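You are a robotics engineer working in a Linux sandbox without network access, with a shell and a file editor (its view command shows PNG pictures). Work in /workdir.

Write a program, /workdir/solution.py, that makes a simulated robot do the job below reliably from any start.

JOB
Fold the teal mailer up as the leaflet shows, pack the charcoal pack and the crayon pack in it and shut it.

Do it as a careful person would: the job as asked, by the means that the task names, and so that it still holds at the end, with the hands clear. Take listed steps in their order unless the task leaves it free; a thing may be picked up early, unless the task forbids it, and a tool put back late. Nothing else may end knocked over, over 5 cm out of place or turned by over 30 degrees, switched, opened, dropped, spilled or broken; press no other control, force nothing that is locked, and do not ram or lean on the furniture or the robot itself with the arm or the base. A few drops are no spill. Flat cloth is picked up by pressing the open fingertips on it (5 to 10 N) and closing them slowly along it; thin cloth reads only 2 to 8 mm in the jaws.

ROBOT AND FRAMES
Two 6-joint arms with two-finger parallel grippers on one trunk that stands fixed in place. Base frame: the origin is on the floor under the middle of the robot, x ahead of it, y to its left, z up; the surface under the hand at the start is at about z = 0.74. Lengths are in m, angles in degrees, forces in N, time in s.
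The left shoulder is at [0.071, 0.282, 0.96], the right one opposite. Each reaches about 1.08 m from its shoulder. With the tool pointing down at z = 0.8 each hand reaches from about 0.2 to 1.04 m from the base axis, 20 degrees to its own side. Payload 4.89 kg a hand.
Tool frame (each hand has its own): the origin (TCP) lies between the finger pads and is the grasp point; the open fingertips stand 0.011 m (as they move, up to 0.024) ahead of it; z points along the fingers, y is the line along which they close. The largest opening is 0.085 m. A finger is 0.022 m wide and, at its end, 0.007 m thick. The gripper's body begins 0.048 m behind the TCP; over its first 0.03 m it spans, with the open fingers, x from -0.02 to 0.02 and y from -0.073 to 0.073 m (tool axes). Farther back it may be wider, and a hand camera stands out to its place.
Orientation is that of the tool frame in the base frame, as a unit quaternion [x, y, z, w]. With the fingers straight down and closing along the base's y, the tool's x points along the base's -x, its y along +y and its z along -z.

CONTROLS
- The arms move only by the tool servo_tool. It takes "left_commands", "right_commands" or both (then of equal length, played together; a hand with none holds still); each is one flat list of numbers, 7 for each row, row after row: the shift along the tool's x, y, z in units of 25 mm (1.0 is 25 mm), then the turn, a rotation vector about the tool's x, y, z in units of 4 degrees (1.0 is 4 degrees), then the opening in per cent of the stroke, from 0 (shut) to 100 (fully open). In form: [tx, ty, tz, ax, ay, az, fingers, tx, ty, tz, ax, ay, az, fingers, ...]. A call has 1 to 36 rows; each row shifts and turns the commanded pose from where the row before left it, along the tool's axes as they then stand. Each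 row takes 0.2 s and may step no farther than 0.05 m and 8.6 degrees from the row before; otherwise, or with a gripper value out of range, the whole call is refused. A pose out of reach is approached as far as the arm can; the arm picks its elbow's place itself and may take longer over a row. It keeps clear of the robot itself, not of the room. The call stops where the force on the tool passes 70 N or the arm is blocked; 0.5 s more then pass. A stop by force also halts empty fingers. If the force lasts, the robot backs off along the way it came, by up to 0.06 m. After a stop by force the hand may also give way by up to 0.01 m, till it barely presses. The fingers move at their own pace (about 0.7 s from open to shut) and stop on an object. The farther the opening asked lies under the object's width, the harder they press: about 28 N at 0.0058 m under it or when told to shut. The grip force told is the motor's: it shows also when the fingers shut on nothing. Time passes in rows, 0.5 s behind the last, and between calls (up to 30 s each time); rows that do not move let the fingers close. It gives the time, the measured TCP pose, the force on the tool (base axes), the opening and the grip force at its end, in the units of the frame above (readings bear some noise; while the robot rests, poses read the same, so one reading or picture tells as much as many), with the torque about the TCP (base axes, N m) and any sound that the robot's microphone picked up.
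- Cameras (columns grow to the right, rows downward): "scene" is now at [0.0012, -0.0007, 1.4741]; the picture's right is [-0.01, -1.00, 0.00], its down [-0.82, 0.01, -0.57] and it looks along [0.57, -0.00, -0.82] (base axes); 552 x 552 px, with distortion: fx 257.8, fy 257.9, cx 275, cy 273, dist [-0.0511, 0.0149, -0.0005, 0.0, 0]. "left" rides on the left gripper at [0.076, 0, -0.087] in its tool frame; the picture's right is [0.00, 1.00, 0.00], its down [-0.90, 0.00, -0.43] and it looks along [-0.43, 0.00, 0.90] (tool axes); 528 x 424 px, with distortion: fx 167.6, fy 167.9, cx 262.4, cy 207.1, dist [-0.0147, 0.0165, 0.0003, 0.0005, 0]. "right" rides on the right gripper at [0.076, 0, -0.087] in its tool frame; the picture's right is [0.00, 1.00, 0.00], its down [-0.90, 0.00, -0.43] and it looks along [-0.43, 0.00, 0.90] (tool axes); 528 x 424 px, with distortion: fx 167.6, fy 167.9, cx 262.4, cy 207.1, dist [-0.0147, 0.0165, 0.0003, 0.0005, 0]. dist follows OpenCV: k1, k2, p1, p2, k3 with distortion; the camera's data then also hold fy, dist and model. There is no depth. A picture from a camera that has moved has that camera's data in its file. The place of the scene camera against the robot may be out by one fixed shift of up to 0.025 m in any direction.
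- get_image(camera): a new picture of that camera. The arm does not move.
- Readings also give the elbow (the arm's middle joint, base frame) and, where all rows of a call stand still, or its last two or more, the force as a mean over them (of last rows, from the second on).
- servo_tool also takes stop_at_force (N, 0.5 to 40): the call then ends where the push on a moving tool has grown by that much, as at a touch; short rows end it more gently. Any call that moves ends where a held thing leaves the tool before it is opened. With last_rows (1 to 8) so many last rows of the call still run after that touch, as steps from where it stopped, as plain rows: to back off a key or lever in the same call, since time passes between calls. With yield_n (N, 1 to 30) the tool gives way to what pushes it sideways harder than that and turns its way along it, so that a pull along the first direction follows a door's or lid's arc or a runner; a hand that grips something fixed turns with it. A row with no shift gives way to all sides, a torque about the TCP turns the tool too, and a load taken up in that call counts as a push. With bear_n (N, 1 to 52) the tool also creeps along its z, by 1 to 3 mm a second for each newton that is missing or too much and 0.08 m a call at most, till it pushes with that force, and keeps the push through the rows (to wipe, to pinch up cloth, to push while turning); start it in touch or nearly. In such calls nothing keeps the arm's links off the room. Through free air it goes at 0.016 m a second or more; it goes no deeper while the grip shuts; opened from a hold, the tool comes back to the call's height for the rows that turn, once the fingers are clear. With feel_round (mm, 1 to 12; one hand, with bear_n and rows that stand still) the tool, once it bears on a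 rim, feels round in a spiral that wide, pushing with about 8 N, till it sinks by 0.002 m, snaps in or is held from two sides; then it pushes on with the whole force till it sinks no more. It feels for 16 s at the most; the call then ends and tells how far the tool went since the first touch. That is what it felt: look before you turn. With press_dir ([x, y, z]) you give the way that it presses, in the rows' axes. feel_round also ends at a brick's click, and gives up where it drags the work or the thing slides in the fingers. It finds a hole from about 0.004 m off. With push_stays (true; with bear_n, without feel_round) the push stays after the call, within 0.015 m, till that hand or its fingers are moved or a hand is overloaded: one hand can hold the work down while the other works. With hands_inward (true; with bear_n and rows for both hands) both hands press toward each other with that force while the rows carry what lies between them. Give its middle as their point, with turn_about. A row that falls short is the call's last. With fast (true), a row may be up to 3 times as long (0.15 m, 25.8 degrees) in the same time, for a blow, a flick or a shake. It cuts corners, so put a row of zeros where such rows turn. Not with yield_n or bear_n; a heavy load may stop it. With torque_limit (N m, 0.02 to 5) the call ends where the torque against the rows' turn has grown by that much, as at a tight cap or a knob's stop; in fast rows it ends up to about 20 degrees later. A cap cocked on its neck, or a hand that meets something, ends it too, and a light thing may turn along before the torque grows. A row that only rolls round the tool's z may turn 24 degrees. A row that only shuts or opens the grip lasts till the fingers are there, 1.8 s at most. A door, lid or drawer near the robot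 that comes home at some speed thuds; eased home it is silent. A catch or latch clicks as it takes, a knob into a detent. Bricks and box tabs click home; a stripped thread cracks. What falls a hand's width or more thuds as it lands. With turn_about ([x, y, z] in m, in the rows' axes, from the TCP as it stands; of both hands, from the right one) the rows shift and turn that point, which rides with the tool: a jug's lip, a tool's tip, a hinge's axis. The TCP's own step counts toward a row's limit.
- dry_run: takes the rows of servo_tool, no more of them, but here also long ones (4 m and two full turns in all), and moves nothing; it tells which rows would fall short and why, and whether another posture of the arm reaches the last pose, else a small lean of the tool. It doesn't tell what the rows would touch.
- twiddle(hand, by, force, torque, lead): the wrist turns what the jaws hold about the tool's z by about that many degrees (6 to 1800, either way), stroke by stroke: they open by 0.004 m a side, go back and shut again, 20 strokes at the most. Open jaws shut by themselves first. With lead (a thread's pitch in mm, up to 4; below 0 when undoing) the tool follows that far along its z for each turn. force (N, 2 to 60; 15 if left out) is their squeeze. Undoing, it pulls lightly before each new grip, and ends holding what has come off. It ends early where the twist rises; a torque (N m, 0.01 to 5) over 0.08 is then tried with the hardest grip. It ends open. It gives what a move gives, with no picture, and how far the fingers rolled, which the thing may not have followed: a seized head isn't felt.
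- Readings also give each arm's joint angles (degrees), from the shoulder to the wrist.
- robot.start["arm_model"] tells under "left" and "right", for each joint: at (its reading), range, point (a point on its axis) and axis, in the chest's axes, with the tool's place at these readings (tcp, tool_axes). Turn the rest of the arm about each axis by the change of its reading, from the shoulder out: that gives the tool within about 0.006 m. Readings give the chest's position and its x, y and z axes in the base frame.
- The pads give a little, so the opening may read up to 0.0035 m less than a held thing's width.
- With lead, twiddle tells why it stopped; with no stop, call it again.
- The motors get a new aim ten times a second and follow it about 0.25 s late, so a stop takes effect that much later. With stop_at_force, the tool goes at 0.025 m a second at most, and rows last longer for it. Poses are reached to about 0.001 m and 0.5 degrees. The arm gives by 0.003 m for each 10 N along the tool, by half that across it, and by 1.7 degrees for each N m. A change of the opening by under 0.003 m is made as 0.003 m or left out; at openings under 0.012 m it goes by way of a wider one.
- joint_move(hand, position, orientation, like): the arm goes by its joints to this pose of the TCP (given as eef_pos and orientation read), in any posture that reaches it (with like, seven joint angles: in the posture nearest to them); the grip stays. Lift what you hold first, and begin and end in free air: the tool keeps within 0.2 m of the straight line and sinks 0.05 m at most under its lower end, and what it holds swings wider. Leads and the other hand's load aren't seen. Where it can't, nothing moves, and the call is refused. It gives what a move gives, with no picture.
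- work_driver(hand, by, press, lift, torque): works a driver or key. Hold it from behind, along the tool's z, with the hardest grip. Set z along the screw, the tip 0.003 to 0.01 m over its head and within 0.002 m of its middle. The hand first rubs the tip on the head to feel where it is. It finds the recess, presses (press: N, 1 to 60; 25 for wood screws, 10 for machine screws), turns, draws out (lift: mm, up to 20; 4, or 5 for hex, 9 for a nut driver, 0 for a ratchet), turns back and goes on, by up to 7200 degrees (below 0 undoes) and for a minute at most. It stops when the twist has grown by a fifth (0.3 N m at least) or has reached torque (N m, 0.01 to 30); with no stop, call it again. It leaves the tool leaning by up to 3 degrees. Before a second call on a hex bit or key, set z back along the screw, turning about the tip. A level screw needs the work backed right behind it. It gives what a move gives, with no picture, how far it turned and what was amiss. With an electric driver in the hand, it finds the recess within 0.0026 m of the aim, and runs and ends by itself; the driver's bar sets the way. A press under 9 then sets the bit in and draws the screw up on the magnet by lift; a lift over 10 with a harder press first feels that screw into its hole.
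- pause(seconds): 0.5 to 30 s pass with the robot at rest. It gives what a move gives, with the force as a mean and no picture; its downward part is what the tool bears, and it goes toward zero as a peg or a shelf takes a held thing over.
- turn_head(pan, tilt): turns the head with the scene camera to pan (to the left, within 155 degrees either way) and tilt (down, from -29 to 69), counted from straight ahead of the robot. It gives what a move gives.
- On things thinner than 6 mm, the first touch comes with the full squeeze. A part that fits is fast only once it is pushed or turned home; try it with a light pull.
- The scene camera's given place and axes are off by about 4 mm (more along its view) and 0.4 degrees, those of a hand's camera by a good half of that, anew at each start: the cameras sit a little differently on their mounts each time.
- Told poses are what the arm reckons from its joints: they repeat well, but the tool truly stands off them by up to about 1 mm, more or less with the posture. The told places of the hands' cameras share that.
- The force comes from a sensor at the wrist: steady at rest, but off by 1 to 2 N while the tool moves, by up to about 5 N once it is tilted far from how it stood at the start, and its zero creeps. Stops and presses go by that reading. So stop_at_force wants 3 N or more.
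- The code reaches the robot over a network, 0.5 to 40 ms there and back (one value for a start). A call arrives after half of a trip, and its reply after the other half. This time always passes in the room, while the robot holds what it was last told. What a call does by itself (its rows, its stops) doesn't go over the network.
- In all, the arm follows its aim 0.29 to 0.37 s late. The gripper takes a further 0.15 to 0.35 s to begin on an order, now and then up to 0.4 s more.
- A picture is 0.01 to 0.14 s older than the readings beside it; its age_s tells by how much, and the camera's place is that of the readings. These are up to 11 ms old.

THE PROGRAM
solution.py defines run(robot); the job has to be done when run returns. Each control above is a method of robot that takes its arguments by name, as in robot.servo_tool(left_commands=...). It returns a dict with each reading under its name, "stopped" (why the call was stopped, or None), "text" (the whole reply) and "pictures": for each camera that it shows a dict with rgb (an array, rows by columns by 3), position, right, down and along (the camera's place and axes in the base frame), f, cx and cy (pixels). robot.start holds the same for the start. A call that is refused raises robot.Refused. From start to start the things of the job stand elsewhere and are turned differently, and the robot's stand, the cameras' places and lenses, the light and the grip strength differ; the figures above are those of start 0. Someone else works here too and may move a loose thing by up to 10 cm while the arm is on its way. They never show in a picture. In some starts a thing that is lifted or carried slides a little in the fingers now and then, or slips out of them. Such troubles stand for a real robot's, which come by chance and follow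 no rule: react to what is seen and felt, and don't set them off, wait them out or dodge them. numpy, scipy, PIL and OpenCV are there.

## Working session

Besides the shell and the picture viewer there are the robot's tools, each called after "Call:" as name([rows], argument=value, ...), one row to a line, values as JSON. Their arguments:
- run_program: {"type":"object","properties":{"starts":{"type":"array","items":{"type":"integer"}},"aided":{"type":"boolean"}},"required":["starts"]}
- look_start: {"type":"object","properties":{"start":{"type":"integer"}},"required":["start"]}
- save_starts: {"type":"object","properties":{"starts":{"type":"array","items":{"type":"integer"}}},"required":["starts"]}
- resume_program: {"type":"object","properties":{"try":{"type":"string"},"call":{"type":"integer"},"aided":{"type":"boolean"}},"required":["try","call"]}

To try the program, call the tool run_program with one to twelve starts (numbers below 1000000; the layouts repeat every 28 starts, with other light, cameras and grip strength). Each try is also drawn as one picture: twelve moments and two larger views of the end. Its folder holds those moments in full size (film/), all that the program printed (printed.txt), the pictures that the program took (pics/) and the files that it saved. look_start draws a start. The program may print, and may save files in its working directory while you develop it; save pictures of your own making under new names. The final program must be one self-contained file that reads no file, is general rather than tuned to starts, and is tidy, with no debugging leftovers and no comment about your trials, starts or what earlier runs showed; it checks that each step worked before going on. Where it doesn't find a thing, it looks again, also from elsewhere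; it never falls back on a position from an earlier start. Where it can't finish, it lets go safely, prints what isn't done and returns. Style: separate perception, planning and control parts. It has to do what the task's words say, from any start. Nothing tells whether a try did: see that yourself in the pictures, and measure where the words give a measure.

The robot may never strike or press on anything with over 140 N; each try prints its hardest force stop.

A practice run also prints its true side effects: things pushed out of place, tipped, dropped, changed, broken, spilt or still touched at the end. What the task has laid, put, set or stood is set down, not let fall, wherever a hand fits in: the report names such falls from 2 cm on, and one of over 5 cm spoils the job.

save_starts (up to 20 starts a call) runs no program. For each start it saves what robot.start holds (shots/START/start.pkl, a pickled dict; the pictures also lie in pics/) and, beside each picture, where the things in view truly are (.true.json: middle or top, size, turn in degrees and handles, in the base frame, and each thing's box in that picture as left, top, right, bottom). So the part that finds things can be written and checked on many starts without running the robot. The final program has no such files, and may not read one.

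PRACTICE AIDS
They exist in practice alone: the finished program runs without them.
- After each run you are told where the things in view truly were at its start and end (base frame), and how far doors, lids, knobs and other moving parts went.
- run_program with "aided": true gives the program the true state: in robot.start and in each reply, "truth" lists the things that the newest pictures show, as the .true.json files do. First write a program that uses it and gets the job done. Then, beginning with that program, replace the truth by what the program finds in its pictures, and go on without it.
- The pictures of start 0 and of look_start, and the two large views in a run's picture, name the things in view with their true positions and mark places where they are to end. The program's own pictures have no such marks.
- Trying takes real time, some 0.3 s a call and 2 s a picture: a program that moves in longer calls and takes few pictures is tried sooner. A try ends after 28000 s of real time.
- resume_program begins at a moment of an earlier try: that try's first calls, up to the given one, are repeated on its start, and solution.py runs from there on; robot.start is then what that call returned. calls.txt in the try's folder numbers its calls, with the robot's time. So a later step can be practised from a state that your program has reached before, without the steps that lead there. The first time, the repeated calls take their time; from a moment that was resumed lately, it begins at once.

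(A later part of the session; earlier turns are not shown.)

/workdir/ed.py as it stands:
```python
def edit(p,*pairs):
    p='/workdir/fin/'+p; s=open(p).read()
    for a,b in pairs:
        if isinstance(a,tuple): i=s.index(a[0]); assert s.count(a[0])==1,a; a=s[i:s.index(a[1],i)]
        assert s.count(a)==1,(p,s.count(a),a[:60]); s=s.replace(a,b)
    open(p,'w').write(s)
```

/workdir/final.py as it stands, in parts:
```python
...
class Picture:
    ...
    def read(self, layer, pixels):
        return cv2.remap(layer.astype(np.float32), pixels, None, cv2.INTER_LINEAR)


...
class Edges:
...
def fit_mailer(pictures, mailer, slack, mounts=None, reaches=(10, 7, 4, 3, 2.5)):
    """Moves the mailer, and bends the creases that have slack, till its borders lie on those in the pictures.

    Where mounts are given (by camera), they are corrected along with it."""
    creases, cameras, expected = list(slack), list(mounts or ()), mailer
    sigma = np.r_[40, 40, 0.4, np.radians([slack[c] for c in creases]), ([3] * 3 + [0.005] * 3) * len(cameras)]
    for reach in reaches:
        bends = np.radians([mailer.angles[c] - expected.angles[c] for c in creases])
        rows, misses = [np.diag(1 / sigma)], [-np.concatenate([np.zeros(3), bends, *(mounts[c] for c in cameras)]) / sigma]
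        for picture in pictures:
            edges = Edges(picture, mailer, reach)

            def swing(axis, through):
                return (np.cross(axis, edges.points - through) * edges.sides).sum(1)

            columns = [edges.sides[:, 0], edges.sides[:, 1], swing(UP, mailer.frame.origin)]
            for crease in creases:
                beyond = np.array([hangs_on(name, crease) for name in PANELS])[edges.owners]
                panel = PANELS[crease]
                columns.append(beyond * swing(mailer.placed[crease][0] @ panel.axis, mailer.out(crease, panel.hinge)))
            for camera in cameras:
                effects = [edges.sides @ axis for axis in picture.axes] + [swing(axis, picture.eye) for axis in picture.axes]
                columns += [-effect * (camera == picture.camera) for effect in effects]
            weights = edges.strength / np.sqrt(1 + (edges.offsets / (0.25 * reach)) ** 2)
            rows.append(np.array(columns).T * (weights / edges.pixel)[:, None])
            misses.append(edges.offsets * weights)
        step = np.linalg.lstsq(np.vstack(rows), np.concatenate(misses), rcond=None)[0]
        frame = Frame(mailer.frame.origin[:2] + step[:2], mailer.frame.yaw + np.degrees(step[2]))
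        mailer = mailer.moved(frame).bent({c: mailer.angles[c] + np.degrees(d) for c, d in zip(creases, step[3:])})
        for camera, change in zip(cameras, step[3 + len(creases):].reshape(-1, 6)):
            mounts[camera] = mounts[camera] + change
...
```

```bash
cd /workdir && cat fin/6_job.py | head -330
```

```text
# ================================================================== the job

TRIES = 4


class Job:
    """The steps of the job in their order. Each is checked by a look, and tried again where it hasn't worked."""

    def __init__(self, robot):
        self.robot, self.arms, self.eyes = robot, Arms(robot), Eyes(robot)
        self.box = self.edge = self.space = self.view = None
        self.flat = True
        self.slack = {}  # how far each crease may have moved between two looks
        self.unsure = ()  # the creases that have been worked on since the last look
        self.packs = {}  # where each pack was last seen
        self.holder = None  # the hand that pinches the front wall
        self.locked, self.carried = set(), set()
        self.to_do = ['folding the mailer', *(f'packing the {name}' for name in PACKS), 'shutting the mailer']

    def do(self):
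        self.clear_the_way(self.survey())
        self.fold_up()
        self.to_do.pop(0)
        for name in PACKS:
            self.achieve(f'the {name} is not in the mailer', lambda: self.holds(name), self.pack, name, tries=6)
            self.to_do.pop(0)
        self.fold('right', 'lid', 84, self.shut_lid)
        self.to_do.pop(0)

    def fold_up(self):
        self.achieve('the blank is not squared up', lambda: squared(self.box.frame, self.space.spot, self.edge.yaw),
                     self.square_up, tries=7)
        self.achieve('the cameras do not agree on the blank', lambda: self.eyes.mounts['left'].any(), self.calibrate)
        self.fold('right', 'back wall', 72, self.raise_back_wall)
        self.fold('right', 'front wall', 66, self.raise_front_wall)
        for hand in HANDS:
            self.fold(hand, f'{hand} back ear', 68, self.fold_flap, back_ear_plan)
            self.fold(hand, f'{hand} front ear', 68, self.fold_flap, front_ear_plan)
        for hand in HANDS[::-1]:
            self.achieve(f'the {hand} side wall is not locked', lambda: hand in self.locked,
                         self.make_side, hand, self.arms.clicks)
        for hand in HANDS:
            self.fold(hand, f'{hand} wing', 80, self.fold_flap, wing_plan)
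        self.fold('right', 'tuck', 55, self.fold_tuck)

    # ---- trying, looking and backing off

    def achieve(self, failure, done, step, *args, tries=TRIES):
        for _ in range(tries):
            if done():
                return
            try:
                step(*args)
            except Hitch as hitch:
                print(f'Backing off: {failure} yet ({hitch}).')
                self.back_off()
                self.look(OTHER[self.holder or 'left'])
        if not done():
            raise Unfinished(failure)

    def fold(self, hand, crease, least, step, *args):
        """Has a step fold a crease, till the hand's camera sees it rest at the least angle or more."""
        def attempt():
            step(hand, crease, *args)
            self.look(hand)

        self.achieve(f'the {crease} is not folded', lambda: self.box.angles[crease] >= least, attempt)

    def work_on(self, *creases):
        self.unsure = creases
        self.slack.update(dict.fromkeys(creases, 6))

    def expect(self, angles):
        """Takes creases to stand at these angles, till the next look tells better."""
        self.box = self.box.bent(angles)

    def waiting_pose(self, hand):
        return over_blank(self.box.frame, hand) if self.flat else station(self.box.frame, hand)

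    def look(self, hand):
        """Measures the mailer with this hand's camera, and from other places where that shows too little of it."""
        for shift in viewpoint_shifts(hand):
            self.arms.go(hand, self.waiting_pose(hand).shifted(shift))
            picture = self.eyes.take(hand)
            found = track_mailer([picture], self.box, self.slack, self.unsure)
            if found:
                self.box, self.unsure, self.view = found, (), picture
                if not self.flat and abs(wrap(found.frame.yaw - SQUARE)) > 50:
                    raise Unfinished('the mailer has been turned away from the hands')
                return picture
            self.box = search_mailer(self.eyes.take('scene'), self.box, range(-60, 61, 6), 240)
        raise Unfinished('the mailer is not to be seen as it should be')

    def back_off(self):
        """Draws the free hands back from the work, and up to where they wait."""
        for hand in HANDS:
            pose = self.arms.pose(hand)
            if hand != self.holder and pose.tip[2] < TABLE_TOP + 205:
                self.arms.go(hand, retreat(pose, self.arms.width(hand)), 12.0)
                self.withdraw(hand)

    def withdraw(self, hand):
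        way = [] if self.flat else [gate(self.box.frame, hand, self.arms.opening[hand])]
        self.arms.go(hand, way + [self.waiting_pose(hand)])

    def leave(self):
        """Lets go of the mailer and takes both hands well clear."""
        if self.holder:
            self.let_go()
        if self.box:
            self.back_off()
            self.arms.move({hand: well_clear(hand, self.arms.aim[hand]) for hand in HANDS})

    # ---- finding the things and bringing the blank to the table's edge

    def overview(self, pan=0.0, tilt=50.0):
        self.robot.turn_head(pan=pan, tilt=tilt)
        self.arms.move({hand: parked(hand) for hand in HANDS})
        return self.eyes.take('scene')

    def survey(self):
        """Finds the blank and the table's edge. Returns the head camera's picture of the table."""
        ahead = Chart(half=(600, 400))
        for pan, tilt in ((0, 50), (25, 42), (-25, 42)):
            scene = self.overview(pan, tilt)
            self.box = track_mailer([scene], search_mailer(scene, Mailer(AHEAD), range(0, 360, 6), 480), {})
            self.edge = find_edge(scene, ahead)
            if self.box and self.edge:
                break
        else:
            raise Unfinished('the flat mailer is not to be seen on the table')
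        close = self.look('left' if self.box.frame.out(BLANK_MIDDLE)[1] > 0 else 'right')
        self.eyes.calibrate([close, self.eyes.take('scene')], self.box, ['scene'])
        scene.remount(self.eyes.mounts['scene'])
        self.edge = find_edge(scene, ahead) or self.edge
        return scene

    def clear_the_way(self, scene):
        """Sets aside a pack that lies where the blank is going to pass."""
        for name in PACKS:
            self.packs[name] = find_pack(scene, name, AHEAD, 640) or self.seek_pack(name)
        chart = Chart(cell=5.0)
        self.space = Workspace(chart, whole_table(scene, chart, self.box, self.packs), self.box, self.edge)
        for name in PACKS:
            goal = self.space.parking_place(name, self.packs)
            if goal:
                self.achieve(f'the {name} is not out of the way', lambda: self.space.spares(name, self.packs[name]),
                             self.set_aside, name, goal)

    def slide(self, frames, points):
        """Takes the blank through the frames, with each hand's fingertips at a point of its rim."""
        plan = stroke_plan(frames, points)
        self.arms.move(plan.down)
        self.arms.move(plan.push, stop_at_force=25.0)
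        self.box = self.box.moved(frames[-1])
        self.arms.move({hand: plan.up[hand] + [self.waiting_pose(hand)] for hand in HANDS})

    def square_up(self):
        self.slide(*turning_stroke(self.box.frame, self.space.spot, self.edge.yaw))
        self.look('right')

    def calibrate(self):
        """Looks at the blank with each hand spun three ways, to learn how the hands' cameras sit."""
        frame, pictures = self.box.frame, []
        for hand in HANDS:
            self.arms.go(OTHER[hand], over_blank(frame, OTHER[hand], side=330))
            for pose in calibration_poses(frame, hand):
                self.arms.go(hand, pose)
                pictures.append(self.eyes.take(hand))
        self.arms.go(HANDS[-1], self.waiting_pose(HANDS[-1]))
        seen = [track_mailer([picture], self.box, {}) for picture in pictures]
        self.box = seen[-1] or self.box
        if all(box and box.frame.gap(self.box.frame) < 16 for box in seen):
            self.box = self.eyes.calibrate(pictures, self.box, HANDS)

    def bring_to_edge(self, within):
        """Slides the blank till its front wall juts out over the table's edge."""
        for _ in range(TRIES):
            picture = self.look('right')
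            self.edge = find_edge(picture, Chart(self.edge.origin, (90, 360), 2.0)) or self.edge
            depth, skew = off_the_edge(self.box.frame, self.edge)
            if self.flat and (skew > 50 or abs(self.box.frame.origin[1]) > 60):
                self.slide(*turning_stroke(self.box.frame, self.space.spot, self.edge.yaw))
            elif max(abs(depth), skew) > within:
                self.slide(*edge_stroke(self.box.frame, self.edge))
            else:
                return
        raise Hitch('the blank does not come to the edge')

    # ---- the front and back walls

    def raise_back_wall(self, hand, crease):
        arms, other = self.arms, OTHER[hand]
        if self.box.angles[crease] < 15:
            self.bring_to_edge(4)
            self.work_on(crease)
            seesaw = seesaw_plan(self.box.frame)
            arms.move(seesaw.reach)
            arms.move(seesaw.tip, 5.0, stop_at_force=15.0)
            arms.go(hand, seesaw.slip_under, 15.0)
            arms.go(other, seesaw.release)
        else:
            self.work_on(crease)
            arms.go(hand, way_behind_lid(self.box.frame, self.box.angles[crease] - 12))
        self.flat = False
        plan = back_wall_plan(self.box.frame, self.box.angles[crease] - 12)
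        arms.hold_down(other, plan.floor_hold, 40)
        arms.go(hand, plan.rise, 25.0)
        self.expect({crease: 50})
        arms.lift(other, 20)
        arms.hold_down(other, plan.side_hold, 40)
        arms.go(hand, plan.fold, 25.0)
        arms.press(hand, 28, 6.6)
        arms.lift(hand, 7)
        arms.go(hand, plan.away, 30.0)
        self.expect({crease: 85, 'left back ear': -15, 'right back ear': -15})
        self.slack.update({'left back ear': 6, 'right back ear': 6})
        arms.lift(other, 57)
        arms.move(plan.leave)

    def raise_front_wall(self, hand, crease):
        arms, other = self.arms, OTHER[hand]
        if self.box.angles[crease] < 45:
            self.bring_to_edge(22)
        self.work_on(crease)
        plan = front_wall_plan(self.box)
        arms.move(plan.reach)
        arms.hold_down(other, plan.hold, 40)
        arms.feel(hand, plan.under)
        arms.go(hand, plan.fold, 9.0)
        arms.go(hand, plan.away, 20.0)
        self.expect({crease: 78})
        arms.lift(other, 63)
        arms.move(plan.leave)

    # ---- holding the mailer by its front wall

    def on_card(self, hand):
        return abs(self.arms.width(hand) - CARD) < 1.8

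    def pinching(self, hand):
        offset = self.arms.pose(hand).tip - pinch_pose(self.box.frame, hand).tip
        return self.holder == hand and self.on_card(hand) and np.linalg.norm(offset) < 12

    def steady(self, hand):
        """Has this hand pinch the front wall and bear down, away from the table's edge; the other hand then looks."""
        if self.pinching(hand):
            return
        self.free_the_hands()
        arms, goal = self.arms, away_from_edge(self.edge)
        plan = pinch_plan(self.box, hand, goal, sides_up=len(self.locked) == 2)
        arms.go(hand, plan.reach)
        arms.feel(hand, plan.astride)
        arms.go(hand, plan.shut)
        if not self.on_card(hand):
            raise Hitch('the jaws missed the front wall')
        self.holder = hand
        if self.box.frame.gap(goal) > 35:
            arms.go(hand, plan.shift, 15.0)
            self.box = self.box.moved(goal)
        arms.press(hand, 12, 0.8)
        self.expect({'front wall': 90})
        self.look(OTHER[hand])
        if not self.pinching(hand):
            raise Hitch('the mailer has shifted in the jaws')

    def let_go(self):
        hand, self.holder = self.holder, None
        self.arms.go(hand, unpinch(self.box.frame, self.arms.pose(hand), springs_back=not self.locked), 25.0)
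        self.withdraw(hand)
        if not self.locked:
            self.expect({'front wall': 80})

    def free_the_hands(self):
        if self.holder:
            hand = self.holder
            self.let_go()
            self.look(OTHER[hand])

    # ---- the flaps and the side walls

    def fold_flap(self, hand, crease, planner):
        self.steady(OTHER[hand])
        self.work_on(crease)
        plan = planner(self.box, hand)
        self.arms.go(hand, plan.reach)
        self.arms.go(hand, plan.ready, 15.0)
        self.arms.go(hand, plan.fold, 9.0)
        self.expect({crease: 88})
        self.arms.go(hand, plan.away, 20.0)
        self.withdraw(hand)

    def make_side(self, hand, clicks_before):
        """Raises a side's outer wall, rolls its inner wall down over the ears and presses till the tabs click."""
        arms, panels = self.arms, [f'{hand} {name}' for name in ('outer wall', 'wall top', 'inner wall')]
        self.steady(OTHER[hand])
        if not self.locked and self.box.angles['back wall'] < 84:
            self.straighten_back_wall()
        self.work_on(*panels)
        plan = lock_plan(self.box.frame, hand)
        outer, _, inner = np.cumsum([self.box.angles[panel] for panel in panels])
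        if outer < 78:  # only an inner wall that is rolled down keeps the outer one upright
            self.roll_side(hand, outer, inner)
            arms.go(hand, plan.astride)
        else:
            arms.go(hand, plan.reach)
            arms.feel(hand, plan.wide)
        for _ in range(2):
            arms.go(hand, plan.squeeze)
            if not 2.5 * CARD < arms.width(hand) < 13:
                raise Hitch('the jaws are not on the double wall')
            self.expect(dict.fromkeys(panels, 89.5))
            arms.press(hand, 50, 2.4)
            arms.go(hand, plan.release, 10.0)
            if arms.clicks >= clicks_before + 2:
                break
        arms.go(hand, plan.away)
        self.withdraw(hand)
        square = panels + [f'{hand} front ear', f'{hand} back ear', 'front wall', 'back wall']
        self.expect(dict.fromkeys(square, 89.5))
        if arms.clicks > clicks_before:
            self.locked.add(hand)
            self.slack.update(dict.fromkeys(square, 0.7))
            self.unsure = ()
        self.look(hand)

    def straighten_back_wall(self):
        """Pushes the back wall upright: while it sags, its ears stand too high for a side to close over them."""
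        plan = nudge_plan(self.box)
```

```bash
cd /workdir && cat fin/6_job.py | tail -n +331; cat fin/dev.py; cat ed.py; cat lg.sh
```

```text
        self.arms.go('right', plan.reach)
        self.arms.go('right', plan.push, 10.0)
        self.arms.go('right', plan.leave)
        self.expect({'back wall': 86})
        self.look('right')

    def roll_side(self, hand, outer, inner):
        arms, frame = self.arms, self.box.frame
        if outer < 15:
            plan, under = roll_plan(frame, hand, 12, 12), under_side_plan(frame, hand)
            arms.move(under.tip, 25.0)
            arms.go(hand, under.slip_under, 15.0)
            arms.move(under.level, 10.0)
            arms.press(self.holder, 10)
            if not self.pinching(self.holder):
                raise Hitch('the mailer has slid in the jaws')
        else:
            plan = roll_plan(frame, hand, outer, inner)
            arms.go(hand, plan.reach)
        arms.go(hand, plan.rise, 15.0)
        arms.go(hand, plan.roll, 8.0)
        if arms.width(hand) > plan.roll[-1].opening + 6:
            raise Hitch('the inner wall does not come down')

    def fold_tuck(self, hand, crease):
        self.steady(OTHER[hand])
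        self.work_on('lid', crease)
        arms, plan = self.arms, tuck_plan(self.box, hand)
        arms.go(hand, plan.reach)
        arms.feel(hand, plan.astride)
        arms.go(hand, plan.shut)
        if not self.on_card(hand):
            raise Hitch('the jaws missed the tuck')
        arms.go(hand, plan.fold, 8.0)
        self.expect({'lid': -33, crease: 75})
        arms.go(hand, plan.away, 15.0)
        arms.go(hand, plan.leave)

    # ---- the packs

    def seek_pack(self, name):
        """Looks over the table for a pack, with the head camera and then with the hands' cameras."""
        for pan in (0, 30, -30):
            found = find_pack(self.overview(pan), name, AHEAD, 640)
            if found:
                return found
        for hand in HANDS:
            for pose in search_poses(hand):
                self.arms.go(hand, pose)
                found = find_pack(self.eyes.take(hand), name, AHEAD, 640)
                if found:
                    return found
            self.arms.go(hand, parked(hand))
        raise Unfinished(f'the {name} is not to be seen')

    def hover_over(self, name):
        """Takes the hand on a pack's side over it, and follows it till its camera finds it there. Returns that hand."""
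        for _ in range(TRIES):
            frame = self.packs[name]
            hand = 'left' if frame.origin[1] > self.box.frame.origin[1] else 'right'
            self.arms.go(hand, pick_plan(name, frame).hover)
            found = find_pack(self.eyes.take(hand), name, frame, 160)
            if found and found.gap(frame, radius=50, period=180) < 30:
                self.packs[name] = found
                return hand
            self.arms.lift(hand, 110)
            self.packs[name] = found or self.seek_pack(name)
        raise Hitch('it does not lie still')

    def pick_up(self, name):
        """Takes a pack across its width. Returns the hand that holds it."""
        hand = self.hover_over(name)
        plan = pick_plan(name, self.packs[name])
        self.arms.go(hand, plan.near)
        self.arms.feel(hand, plan.astride, 8.0)
        self.arms.go(hand, plan.shut)
        self.carry(hand, name, plan.lift, 10.0)
        return hand

    def carry(self, hand, name, path, speed):
        self.arms.go(hand, path, speed)
        self.check_grip(hand, name)

    def check_grip(self, hand, name):
        if abs(self.arms.width(hand) - PACKS[name][1]) > 4:
            raise Hitch('it is not between the jaws')

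    def set_down(self, hand, name, frame):
        plan = set_down_plan(name, frame)
        self.carry(hand, name, plan.carry, 25.0)
        self.arms.go(hand, plan.lower, 4.0)
        self.arms.go(hand, plan.release)
        self.packs[name] = find_pack(self.eyes.take(hand), name, frame, 160) or frame
        self.arms.go(hand, [plan.leave, self.waiting_pose(hand)])

    def set_aside(self, name, goal):
        self.set_down(self.pick_up(name), name, goal)

    def holds(self, name):
        """Whether the last look shows the pack lying in the mailer."""
        found = name in self.carried and find_pack(self.view, name, self.box.frame, 70, stack_height(name))
        return bool(found) and np.all(np.abs(self.box.frame.into(found.origin)[:2]) < (60, 35))

    def pack(self, name):
        """Lays a pack in the middle of the mailer, on top of what is in it. One that doesn't go in is put back."""
        self.free_the_hands()
        arms, hand = self.arms, self.pick_up(name)
        self.carried.add(name)
        self.look(OTHER[hand])
        plan = packing_plan(self.box.frame, hand, name, self.packs[name])
        try:
            self.carry(hand, name, plan.carry, 30.0)
            self.carry(hand, name, plan.enter, 35.0)
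            arms.feel(hand, plan.lower)
        except Hitch:
            self.check_grip(hand, name)
            arms.go(hand, way_back(plan.carry + plan.enter, arms.pose(hand)), 30.0)
            self.set_down(hand, name, self.packs[name])
            raise
        arms.go(hand, plan.settle, 4.0)
        arms.go(hand, plan.release, 6.0)
        arms.go(hand, plan.away, 20.0)
        self.withdraw(hand)
        self.look(hand)

    # ---- the lid

    def shut_lid(self, hand, crease):
        self.work_on(crease)
        arms, other, plan = self.arms, OTHER[hand], lid_plan(self.box, hand)
        arms.go(other, plan.to_hold)
        arms.hold_down(other, plan.hold, 25)
        arms.go(hand, plan.reach)
        arms.feel(hand, plan.astride)
        arms.go(hand, plan.swing, 8.0)
        if arms.width(hand) > plan.swing[-1].opening + 6:
            raise Hitch('the tuck has not curled in')
        arms.go(hand, plan.home, 6.0)
        self.expect({crease: 90, 'tuck': 89, 'left wing': 90, 'right wing': 90})
        arms.lift(hand, 100)
        arms.lift(other, 60)
        arms.move({h: self.waiting_pose(h) for h in HANDS})


def run(robot):
    job = Job(robot)
    try:
        job.do()
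        print('The mailer is folded, packed and shut.')
    except (Unfinished, Hitch, robot.Refused) as trouble:
        print(f'Stopped: {trouble}. Not done: {", ".join(job.to_do)}.')
    finally:
        try:
            job.leave()
        except (Hitch, robot.Refused) as trouble:
            print(f'The hands could not be taken clear: {trouble}.')

# ---- development only
import pickle,sys
np.set_printoptions(precision=1,suppress=True,linewidth=200)
class D: job=None; truth=[]; ang={}; last={}; shots=[]; pk={}; box=None; rescue=False; f=open('log.txt','w',buffering=1)
def log(*a): print(*a,file=D.f)
def tname(n): return n.replace('teal mailer ','').replace('lid wing','wing').replace('tuck flap','tuck')
def ab(n): return ''.join(w[0] for w in n.split()).upper()
def take_truth(r):
    tr=r.get('truth')
    if not tr: return
    T={tname(t['name']):t for t in tr}; D.T=T
    D.ang.update({n:t['now'] for n,t in T.items() if 'now' in t})
    for k in PACKS:
        if k in T: D.pk[k]=T[k]
    if 'teal mailer' not in T: return
    m=T['teal mailer']; c=np.array(m['centre'])*1000; yaw=m['yaw']; P=[c[:2]];Q=[(0,0)]; D.tilt=m['tilt']
    for n,q in (('left outer wall',(-103.3,0)),('right outer wall',(103.3,0)),('front wall',(0,-54)),('back wall',(0,54))):
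        if n in T: P.append(np.array(T[n]['pivot'][:2])*1000); Q.append(q)
    P=np.array(P);Q=np.array(Q,float)
    if len(P)>=3:
        p=(P-P.mean(0))@[1,1j]; q=(Q-Q.mean(0))@[1,1j]; y=np.degrees(np.angle((p*q.conj()).sum())); yaw=float(np.clip(yaw+wrap(y-yaw),yaw-.5,yaw+.5))
    D.box=Mailer(Frame(P.mean(0)-turn('z',yaw).apply([*Q.mean(0),0])[:2],yaw),D.ang)
def ferr(f,t): return np.r_[t.into(f.origin)[:2],wrap(f.yaw-t.yaw)]
def where():
    f=sys._getframe(2); n=[]
    while f:
        if type(f.f_locals.get('self')).__name__=='Job' and f.f_code.co_name not in('achieve','fold','do','attempt','fold_up','carry'): n.append(f.f_code.co_name+(f':{f.f_lineno-f.f_code.co_firstlineno}' if not n else ''))
        f=f.f_back
    return '<'.join(n[:2])
_call=Arms._call
def call(self,steps,options):
    old=dict(D.pk); r=_call(self,steps,options); take_truth(self.state); D.n+=1; j=D.job; o=''
    if j.box:
        f=j.box.frame; o=''.join(f" {h[0].upper()}{f.into(self.pose(h).tip).round()}F{np.linalg.norm(self.force(h)):.0f}w{self.width(h):.0f}" for h in steps).replace('. ',' ').replace('.]',']')
        if D.box:
            o+=' '+' '.join(f"{ab(n)}={v:.0f}" for n,v in sorted(D.ang.items()) if abs(v-D.last.get(n,0))>2 and not D.last.update({n:v}))+f" |{ferr(D.box.frame,f)}"+(f" tilt{D.tilt}" if D.tilt else '')
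            for k in old:
                if np.abs(np.subtract(old[k]['centre'],D.pk[k]['centre'])).max()>.003: o+=f" {k[:2]}{np.array(D.pk[k]['centre'])*1000}t{D.pk[k]['tilt']}"
    t=self.state['text']; extra=' '.join(l for l in t.split('\n') if 'out of reach' in l)[:140]
    log(f"{D.n} {self.state['clock']:.0f}s {where()}{re.sub(' +',' ',o)} {self.state['stopped'] or ''} {self.state.get('heard') or ''} {extra}")
    return r
Arms._call=call; D.n=0
def take(self,camera):
    r=self.robot.get_image(camera=camera); take_truth(r); D.n+=1
    p=Picture(camera,r['pictures'][camera],self.mounts[camera]); b=D.job.box
    p.rec=dict(n=D.n,cam=camera,pic=r['pictures'][camera],mount=self.mounts[camera].copy(),where=where(),truth=D.box and (D.box.frame.origin,D.box.frame.yaw,dict(D.ang)),listed=list(getattr(D,'T',())),packs=dict(D.pk),belief=b and (b.frame.origin,b.frame.yaw,dict(b.angles)),slack=dict(D.job.slack))
    D.shots.append(p.rec); return p
Eyes.take=take
_track=track_mailer
def track_mailer(pictures,mailer,slack,unsure=()):
    m=_track(pictures,mailer,slack,unsure); rec=pictures[0].rec; rec['unsure']=unsure; o=f"  SEE {rec['n']} {rec['cam']} {'NONE' if not m else agreement(pictures,m)}"
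    if m: o+=' '+' '.join(f"{ab(c)}={m.angles[c]:.0f}" for c in unsure)
    if rec['truth']:
        t=Mailer(Frame(*rec['truth'][:2]),rec['truth'][2]); bad=not m
        if m:
            e=ferr(m.frame,t.frame); w={c:m.angles[c]-t.angles[c] for c in PANELS if c in rec['listed'] and abs(m.angles[c]-t.angles[c])>4}
            o+=f" err{e} "+' '.join(f"{ab(c)}{v:+.0f}" for c,v in w.items()); bad=rec['cam']!='scene' and (np.abs(e).max()>7 or any(abs(v)>12 for v in w.values()))
        if bad: o+=' BAD'
        if bad and D.rescue: o+=' RESCUED'; m=t.bent({c:mailer.angles[c] for c in PANELS if c not in rec['listed']})
    log(o); return m
_fp=find_pack
def find_pack(picture,name,near,span,bottom=0.):
    f=_fp(picture,name,near,span,bottom); t=picture.rec['packs'].get(name); picture.rec.setdefault('find',[]).append((name,near.origin,near.yaw,span,bottom))
    e=f and t and ferr(f,Frame(np.array(t['centre'])*1000,t['yaw']))
    if f and t: e[2]=wrap(e[2],180)
    log(f"  PACK {picture.rec['n']} {name[:2]} {picture.camera} {e if t else f and f.origin}"); return f
_fe=find_edge
def find_edge(p,c):
    e=_fe(p,c); log('  EDGE',p.camera,e and (e.origin[0].round(1),round(e.yaw,2))); return e
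_init=Job.__init__
def init(self,robot): _init(self,robot); D.job=self; take_truth(robot.start)
Job.__init__=init
_run=run
def run(robot):
    try: _run(robot)
    finally:
        log('mounts',{c:m*[1,1,1,57,57,57] for c,m in D.job.eyes.mounts.items()}); log('angles',{ab(k):round(v) for k,v in D.ang.items()})
        pickle.dump(D.shots,open('shots.pkl','wb'))
def edit(p,*pairs):
    p='/workdir/fin/'+p; s=open(p).read()
    for a,b in pairs:
        if isinstance(a,tuple): i=s.index(a[0]); assert s.count(a[0])==1,a; a=s[i:s.index(a[1],i)]
        assert s.count(a)==1,(p,s.count(a),a[:60]); s=s.replace(a,b)
    open(p,'w').write(s)
# lg.sh run_start from to [grep]
awk -v a=$2 -v b=$3 '{ if ($1 ~ /^[0-9]+$/) n=$1; if (n>=a && n<=b) print }' runs/$1/log.txt | sed -E 's/; the commanded pose is now the measured one//; s/<[a-z_]+//; s/ \(the readings are from after the stop\)//; s/the force on the tool passed its limit/LIMIT/; s/np.float64//; s/ +/ /g; s/\[ /[/g; s/ \]/]/g; s/ [0-9]+s / /' | cut -c1-190 | grep -E "${4:-.}"
```

```bash
cd /workdir && sed -n 318,340p fin/4_planning.py && python3 - <<'E'
exec(open('ed.py').read())
edit('3_perception.py',
("""        rows, misses = [np.diag(1 / sigma)], [-np.concatenate([np.zeros(3), bends, *(mounts[c] for c in cameras)]) / sigma]
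""","""        strayed = np.concatenate([np.zeros(3), bends, *(mounts[c] for c in cameras)])
        rows, misses = [np.diag(1 / sigma)], [-strayed / sigma]
"""),
("""                effects = [edges.sides @ axis for axis in picture.axes] + [swing(axis, picture.eye) for axis in picture.axes]
""","""                effects = [*(picture.axes @ edges.sides.T), *(swing(axis, picture.eye) for axis in picture.axes)]
"""))
E
bash mk.sh; awk 'length>120{print FILENAME": "FNR": "length}' final.py
python3 - <<'E'
import ast,re
src=open('/workdir/final.py').read()
t=ast.parse(src)
names=[]
for n in ast.walk(t):
    if isinstance(n,(ast.FunctionDef,ast.ClassDef)): names.append(n.name)
for n in t.body:
    if isinstance(n,ast.Assign):
        for x in ast.walk(n.targets[0]):
            if isinstance(x,ast.Name): names.append(x.id)
for n in names:
    if len(re.findall(r'\b'+n+r'\b',src))<2: print('unused',n)
# unused locals/args
for f in ast.walk(t):
    if isinstance(f,ast.FunctionDef):
        st={x.id for x in ast.walk(f) if isinstance(x,ast.Name) and isinstance(x.ctx,ast.Store)}|{a.arg for a in f.args.args}
        ld={x.id for x in ast.walk(f) if isinstance(x,ast.Name) and isinstance(x.ctx,ast.Load)}
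        u=st-ld-{'_','self'}
        if u: print(f.name,u)
E
python3 mock.py 6 2>&1 | tail -3; cat exp.py | wc -l
```

```text
def back_wall_plan(frame, start):
    """The back wall is raised with the floor held down; then, with the hold moved out of its way, creased hard."""
    def props(angles):
        return [lid_prop(frame, angle) for angle in angles]

    onto_wall = [lid_prop(frame, *at) for at in ((132, 150, 60), (132, 100, 35), (132, 56, 5), (136, 54, 5))]
    away = [lid_prop(frame, 128, 56, 5), lid_prop(frame, 128, 100, 35)] + props((125, 110, 95, 80, 72))
    beside_lid = place(frame, (230, 20, 240), slant('right', 0, 25, 50))
    return Plan(floor_hold=place(frame, (-30, 15, 5.5), stance(0, -15, -15)),
                rise=props((*sweep(max(10, start), 100, 10), *sweep(90, 45))),
                side_hold=place(frame, (-157, 0, 7), stance(0, -35)),
                fold=props(sweep(50, 130, 10)) + onto_wall,
                away=away + [away[-1].shifted(aside(frame, 'right', 130, 30))],
                leave={'left': [gate(frame, 'left'), station(frame, 'left')],
                       'right': [beside_lid, station(frame, 'right')]})


def nudge_plan(mailer):
    """The back wall pushed a little past upright."""
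    reach = way_behind_lid(mailer.frame, mailer.angles['back wall'] - 10)
    push = [lid_prop(mailer.frame, angle) for angle in (85, 95, 104)]
start 6 The mailer is folded, packed and shut.
  calls 245 time 495 far: {}
0
```

Call:
run_program(starts=[6,13,14,16,17,18,20,22,26,27], aided=true)

```text
start 6: the program ran to its end; ended at 579 s after 257 calls; force stops 0; side effects: none; picture: runs/060_start6/film.png
truly, at the start (base frame, m): teal mailer middle [0.707, 0.002, 0.741], turned -113.0 degrees; charcoal pack middle [0.747, 0.355, 0.748], turned -131.0 degrees; teal mailer inside top [0.711, 0.0, 0.743], turned -113.0 degrees; crayon pack middle [0.665, -0.341, 0.748], turned -179.0 degrees; teal mailer right inner wall middle [0.628, -0.186, 0.741], turned to 0.0 degrees (shut 90.0, open 0.0); teal mailer right lid wing middle [0.819, -0.17, 0.741], turned to 0.0 degrees (shut 90.0, open 0.0); teal mailer right back ear middle [0.736, -0.145, 0.741], turned to 0.0 degrees (shut 90.0, open 0.0); teal mailer right wall top middle [0.641, -0.155, 0.741], turned to 0.0 degrees (shut 90.0, open 0.0); teal mailer right outer wall middle [0.655, -0.123, 0.741], turned to -0.0 degrees (shut 90.0, open 0.0); teal mailer left front ear middle [0.677, 0.148, 0.741], turned to -0.0 degrees (shut 90.0, open 0.0); teal mailer right front ear middle [0.581, -0.08, 0.741], turned to -0.0 degrees (shut 90.0, open 0.0); teal mailer front wall middle [0.628, 0.035, 0.741], turned to 0.0 degrees (shut 90.0, open 0.0); teal mailer lid middle [0.863, -0.064, 0.741], turned to -0.0 degrees (shut 90.0, open 0.0); teal mailer back wall middle [0.786, -0.032, 0.741], turned to -0.0 degrees (shut 90.0, open 0.0); teal mailer tuck flap middle [0.937, -0.095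, 0.741], turned to -0.0 degrees (shut 90.0, open 0.0); teal mailer left outer wall middle [0.759, 0.126, 0.741], turned to -0.0 degrees (shut 90.0, open 0.0)
truly, at the end (base frame, m): teal mailer middle [0.661, -0.003, 0.741], turned -92.0 degrees; charcoal pack middle [0.661, -0.001, 0.751], turned 88.0 degrees; teal mailer inside top [0.665, -0.003, 0.743], turned -92.0 degrees; crayon pack middle [0.66, -0.005, 0.768], turned -92.0 degrees; teal mailer left wall top middle [0.665, 0.097, 0.804], turned to 92.4 degrees (shut 90.0, open 0.0); teal mailer right wall top middle [0.658, -0.103, 0.804], turned to 92.6 degrees (shut 90.0, open 0.0); teal mailer right back ear middle [0.687, -0.104, 0.771], turned to 89.5 degrees (shut 90.0, open 0.0); teal mailer left outer wall middle [0.665, 0.101, 0.773], turned to 89.6 degrees (shut 90.0, open 0.0); teal mailer right outer wall middle [0.658, -0.106, 0.773], turned to 89.6 degrees (shut 90.0, open 0.0); teal mailer left lid wing middle [0.665, 0.088, 0.779], turned to 93.3 degrees (shut 90.0, open 0.0); teal mailer right lid wing middle [0.659, -0.093, 0.779], turned to 93.4 degrees (shut 90.0, open 0.0); teal mailer left inner wall middle [0.665, 0.094, 0.773], turned to 86.9 degrees (shut 90.0, open 0.0); teal mailer right inner wall middle [0.658, -0.099, 0.773], turned to 86.7 degrees (shut 90.0, open 0.0); teal mailer right front ear middle [0.627, -0.102, 0.772], turned to 89.5 degrees (shut 90.0, open 0.0); teal mailer lid middle [0.661, -0.003, 0.802], turned to 91.3 degrees (shut 90.0, open 0.0); teal mailer back wall middle [0.714, -0.005, 0.773], turned to 91.2 degrees (shut 90.0, open 0.0)
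truly, parts that move: teal mailer right inner wall turns from 90 (shut) to 0 (open) degrees: 0 at the start, 0 to 110.5 on the way, 86.7 at the end; teal mailer right lid wing turns from 90 (shut) to 0 (open) degrees: 0 at the start, 0 to 161.5 on the way, 93.4 at the end; teal mailer right back ear turns from 90 (shut) to 0 (open) degrees: 0 at the start, -35.3 to 148.9 on the way, 89.5 at the end; teal mailer right wall top turns from 90 (shut) to 0 (open) degrees: 0 at the start, 0 to 94.5 on the way, 92.6 at the end; teal mailer right outer wall turns from 90 (shut) to 0 (open) degrees: -0 at the start, -0 to 90 on the way, 89.6 at the end; teal mailer left front ear turns from 90 (shut) to 0 (open) degrees: -0 at the start, -4.5 to 151.8 on the way, 89.5 at the end; teal mailer right front ear turns from 90 (shut) to 0 (open) degrees: -0 at the start, -4.5 to 148.9 on the way, 89.5 at the end; teal mailer front wall turns from 90 (shut) to 0 (open) degrees: 0 at the start, -3.2 to 137 on the way, 89.2 at the end
The mailer is folded, packed and shut.

start 13: the program ran to its end; ended at 605 s after 278 calls; force stops 0; side effects: none; picture: runs/060_start13/film.png
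truly, at the start (base frame, m): teal mailer middle [0.633, 0.057, 0.741], turned -69.0 degrees; charcoal pack middle [0.717, 0.381, 0.748], turned -179.0 degrees; teal mailer inside top [0.637, 0.059, 0.743], turned -69.0 degrees; crayon pack middle [0.709, -0.225, 0.748], turned 26.0 degrees; teal mailer right front ear middle [0.6, -0.088, 0.741], turned to -0.0 degrees (shut 90.0, open 0.0); teal mailer right wall top middle [0.695, -0.101, 0.741], turned to 0.0 degrees (shut 90.0, open 0.0); teal mailer right outer wall middle [0.682, -0.069, 0.741], turned to -0.0 degrees (shut 90.0, open 0.0); teal mailer right inner wall middle [0.707, -0.133, 0.741], turned to 0.0 degrees (shut 90.0, open 0.0); teal mailer left inner wall middle [0.559, 0.248, 0.741], turned to 0.0 degrees (shut 90.0, open 0.0); teal mailer left wall top middle [0.572, 0.216, 0.741], turned to 0.0 degrees (shut 90.0, open 0.0); teal mailer front wall middle [0.554, 0.027, 0.741], turned to 0.0 degrees (shut 90.0, open 0.0); teal mailer left outer wall middle [0.584, 0.183, 0.741], turned to -0.0 degrees (shut 90.0, open 0.0); teal mailer right back ear middle [0.756, -0.028, 0.741], turned to 0.0 degrees (shut 90.0, open 0.0); teal mailer left front ear middle [0.51, 0.142, 0.741], turned to -0.0 degrees (shut 90.0, open 0.0); teal mailer left back ear middle [0.667, 0.203, 0.741], turned to 0.0 degrees (shut 90.0, open 0.0); teal mailer back wall middle [0.713, 0.088, 0.741], turned to -0.0 degrees (shut 90.0, open 0.0)
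truly, at the end (base frame, m): teal mailer middle [0.568, -0.01, 0.741], turned -96.0 degrees; charcoal pack middle [0.568, -0.008, 0.751], turned 82.0 degrees; teal mailer inside top [0.572, -0.01, 0.743], turned -96.0 degrees; crayon pack middle [0.567, -0.01, 0.768], turned 82.0 degrees; teal mailer left wall top middle [0.579, 0.09, 0.804], turned to 94.2 degrees (shut 90.0, open 0.0); teal mailer right wall top middle [0.558, -0.109, 0.804], turned to 92.6 degrees (shut 90.0, open 0.0); teal mailer left outer wall middle [0.58, 0.093, 0.773], turned to 89.6 degrees (shut 90.0, open 0.0); teal mailer left lid wing middle [0.579, 0.08, 0.779], turned to 94.4 degrees (shut 90.0, open 0.0); teal mailer left inner wall middle [0.579, 0.086, 0.773], turned to 85.1 degrees (shut 90.0, open 0.0); teal mailer right back ear middle [0.587, -0.113, 0.771], turned to 89.5 degrees (shut 90.0, open 0.0); teal mailer right outer wall middle [0.557, -0.113, 0.773], turned to 89.6 degrees (shut 90.0, open 0.0); teal mailer right lid wing middle [0.56, -0.1, 0.779], turned to 94.1 degrees (shut 90.0, open 0.0); teal mailer right inner wall middle [0.558, -0.106, 0.773], turned to 86.8 degrees (shut 90.0, open 0.0); teal mailer right front ear middle [0.527, -0.106, 0.772], turned to 89.5 degrees (shut 90.0, open 0.0); teal mailer lid middle [0.569, -0.01, 0.802], turned to 91.3 degrees (shut 90.0, open 0.0); teal mailer back wall middle [0.621, -0.016, 0.773], turned to 91.2 degrees (shut 90.0, open 0.0)
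truly, parts that move: teal mailer right front ear turns from 90 (shut) to 0 (open) degrees: -0 at the start, -9.5 to 148.7 on the way, 89.5 at the end; teal mailer right wall top turns from 90 (shut) to 0 (open) degrees: 0 at the start, 0 to 94.3 on the way, 92.6 at the end; teal mailer right outer wall turns from 90 (shut) to 0 (open) degrees: -0 at the start, -0 to 90.2 on the way, 89.6 at the end; teal mailer right inner wall turns from 90 (shut) to 0 (open) degrees: 0 at the start, 0 to 110.6 on the way, 86.8 at the end; teal mailer left inner wall turns from 90 (shut) to 0 (open) degrees: 0 at the start, 0 to 101.1 on the way, 85.1 at the end; teal mailer left wall top turns from 90 (shut) to 0 (open) degrees: 0 at the start, 0 to 98.1 on the way, 94.2 at the end; teal mailer front wall turns from 90 (shut) to 0 (open) degrees: 0 at the start, -3.2 to 139.5 on the way, 89.2 at the end; teal mailer left outer wall turns from 90 (shut) to 0 (open) degrees: -0 at the start, -0.1 to 90.1 on the way, 89.6 at the end
The mailer is folded, packed and shut.

start 14: the program ran to its end; ended at 584 s after 267 calls; force stops 0; side effects: none; picture: runs/060_start14/film.png
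truly, at the start (base frame, m): teal mailer middle [0.605, -0.009, 0.741], turned -115.0 degrees; charcoal pack middle [0.634, 0.343, 0.748], turned -69.0 degrees; teal mailer inside top [0.609, -0.01, 0.743], turned -115.0 degrees; crayon pack middle [0.575, -0.4, 0.748], turned 12.0 degrees; teal mailer right inner wall middle [0.519, -0.194, 0.741], turned to 0.0 degrees (shut 90.0, open 0.0); teal mailer right wall top middle [0.534, -0.163, 0.741], turned to 0.0 degrees (shut 90.0, open 0.0); teal mailer right outer wall middle [0.548, -0.131, 0.741], turned to -0.0 degrees (shut 90.0, open 0.0); teal mailer right back ear middle [0.629, -0.156, 0.741], turned to 0.0 degrees (shut 90.0, open 0.0); teal mailer left inner wall middle [0.691, 0.177, 0.741], turned to 0.0 degrees (shut 90.0, open 0.0); teal mailer right front ear middle [0.477, -0.085, 0.741], turned to -0.0 degrees (shut 90.0, open 0.0); teal mailer left wall top middle [0.677, 0.146, 0.741], turned to 0.0 degrees (shut 90.0, open 0.0); teal mailer left outer wall middle [0.662, 0.114, 0.741], turned to -0.0 degrees (shut 90.0, open 0.0); teal mailer right lid wing middle [0.711, -0.184, 0.741], turned to 0.0 degrees (shut 90.0, open 0.0); teal mailer left front ear middle [0.581, 0.139, 0.741], turned to -0.0 degrees (shut 90.0, open 0.0); teal mailer left back ear middle [0.734, 0.068, 0.741], turned to 0.0 degrees (shut 90.0, open 0.0); teal mailer back wall middle [0.683, -0.045, 0.741], turned to -0.0 degrees (shut 90.0, open 0.0)
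truly, at the end (base frame, m): teal mailer middle [0.577, 0.002, 0.741], turned -88.0 degrees; charcoal pack middle [0.576, 0.003, 0.751], turned -87.0 degrees; teal mailer inside top [0.581, 0.003, 0.743], turned -88.0 degrees; teal mailer right wall top middle [0.58, -0.098, 0.805], turned to 89.4 degrees (shut 90.0, open 0.0); teal mailer left wall top middle [0.574, 0.103, 0.804], turned to 93.3 degrees (shut 90.0, open 0.0); teal mailer left outer wall middle [0.574, 0.106, 0.773], turned to 89.6 degrees (shut 90.0, open 0.0); teal mailer right back ear middle [0.609, -0.097, 0.771], turned to 89.5 degrees (shut 90.0, open 0.0); teal mailer right outer wall middle [0.58, -0.101, 0.773], turned to 89.6 degrees (shut 90.0, open 0.0); teal mailer left lid wing middle [0.575, 0.092, 0.779], turned to 94.9 degrees (shut 90.0, open 0.0); teal mailer right lid wing middle [0.58, -0.088, 0.779], turned to 93.9 degrees (shut 90.0, open 0.0); teal mailer right inner wall middle [0.579, -0.094, 0.774], turned to 89.9 degrees (shut 90.0, open 0.0); teal mailer left inner wall middle [0.574, 0.099, 0.773], turned to 86.1 degrees (shut 90.0, open 0.0); teal mailer right front ear middle [0.549, -0.099, 0.772], turned to 89.5 degrees (shut 90.0, open 0.0); teal mailer lid middle [0.577, 0.002, 0.802], turned to 91.3 degrees (shut 90.0, open 0.0); teal mailer back wall middle [0.63, 0.004, 0.773], turned to 91.2 degrees (shut 90.0, open 0.0); teal mailer tuck flap middle [0.525, 0.001, 0.772], turned to 88.3 degrees (shut 90.0, open 0.0)
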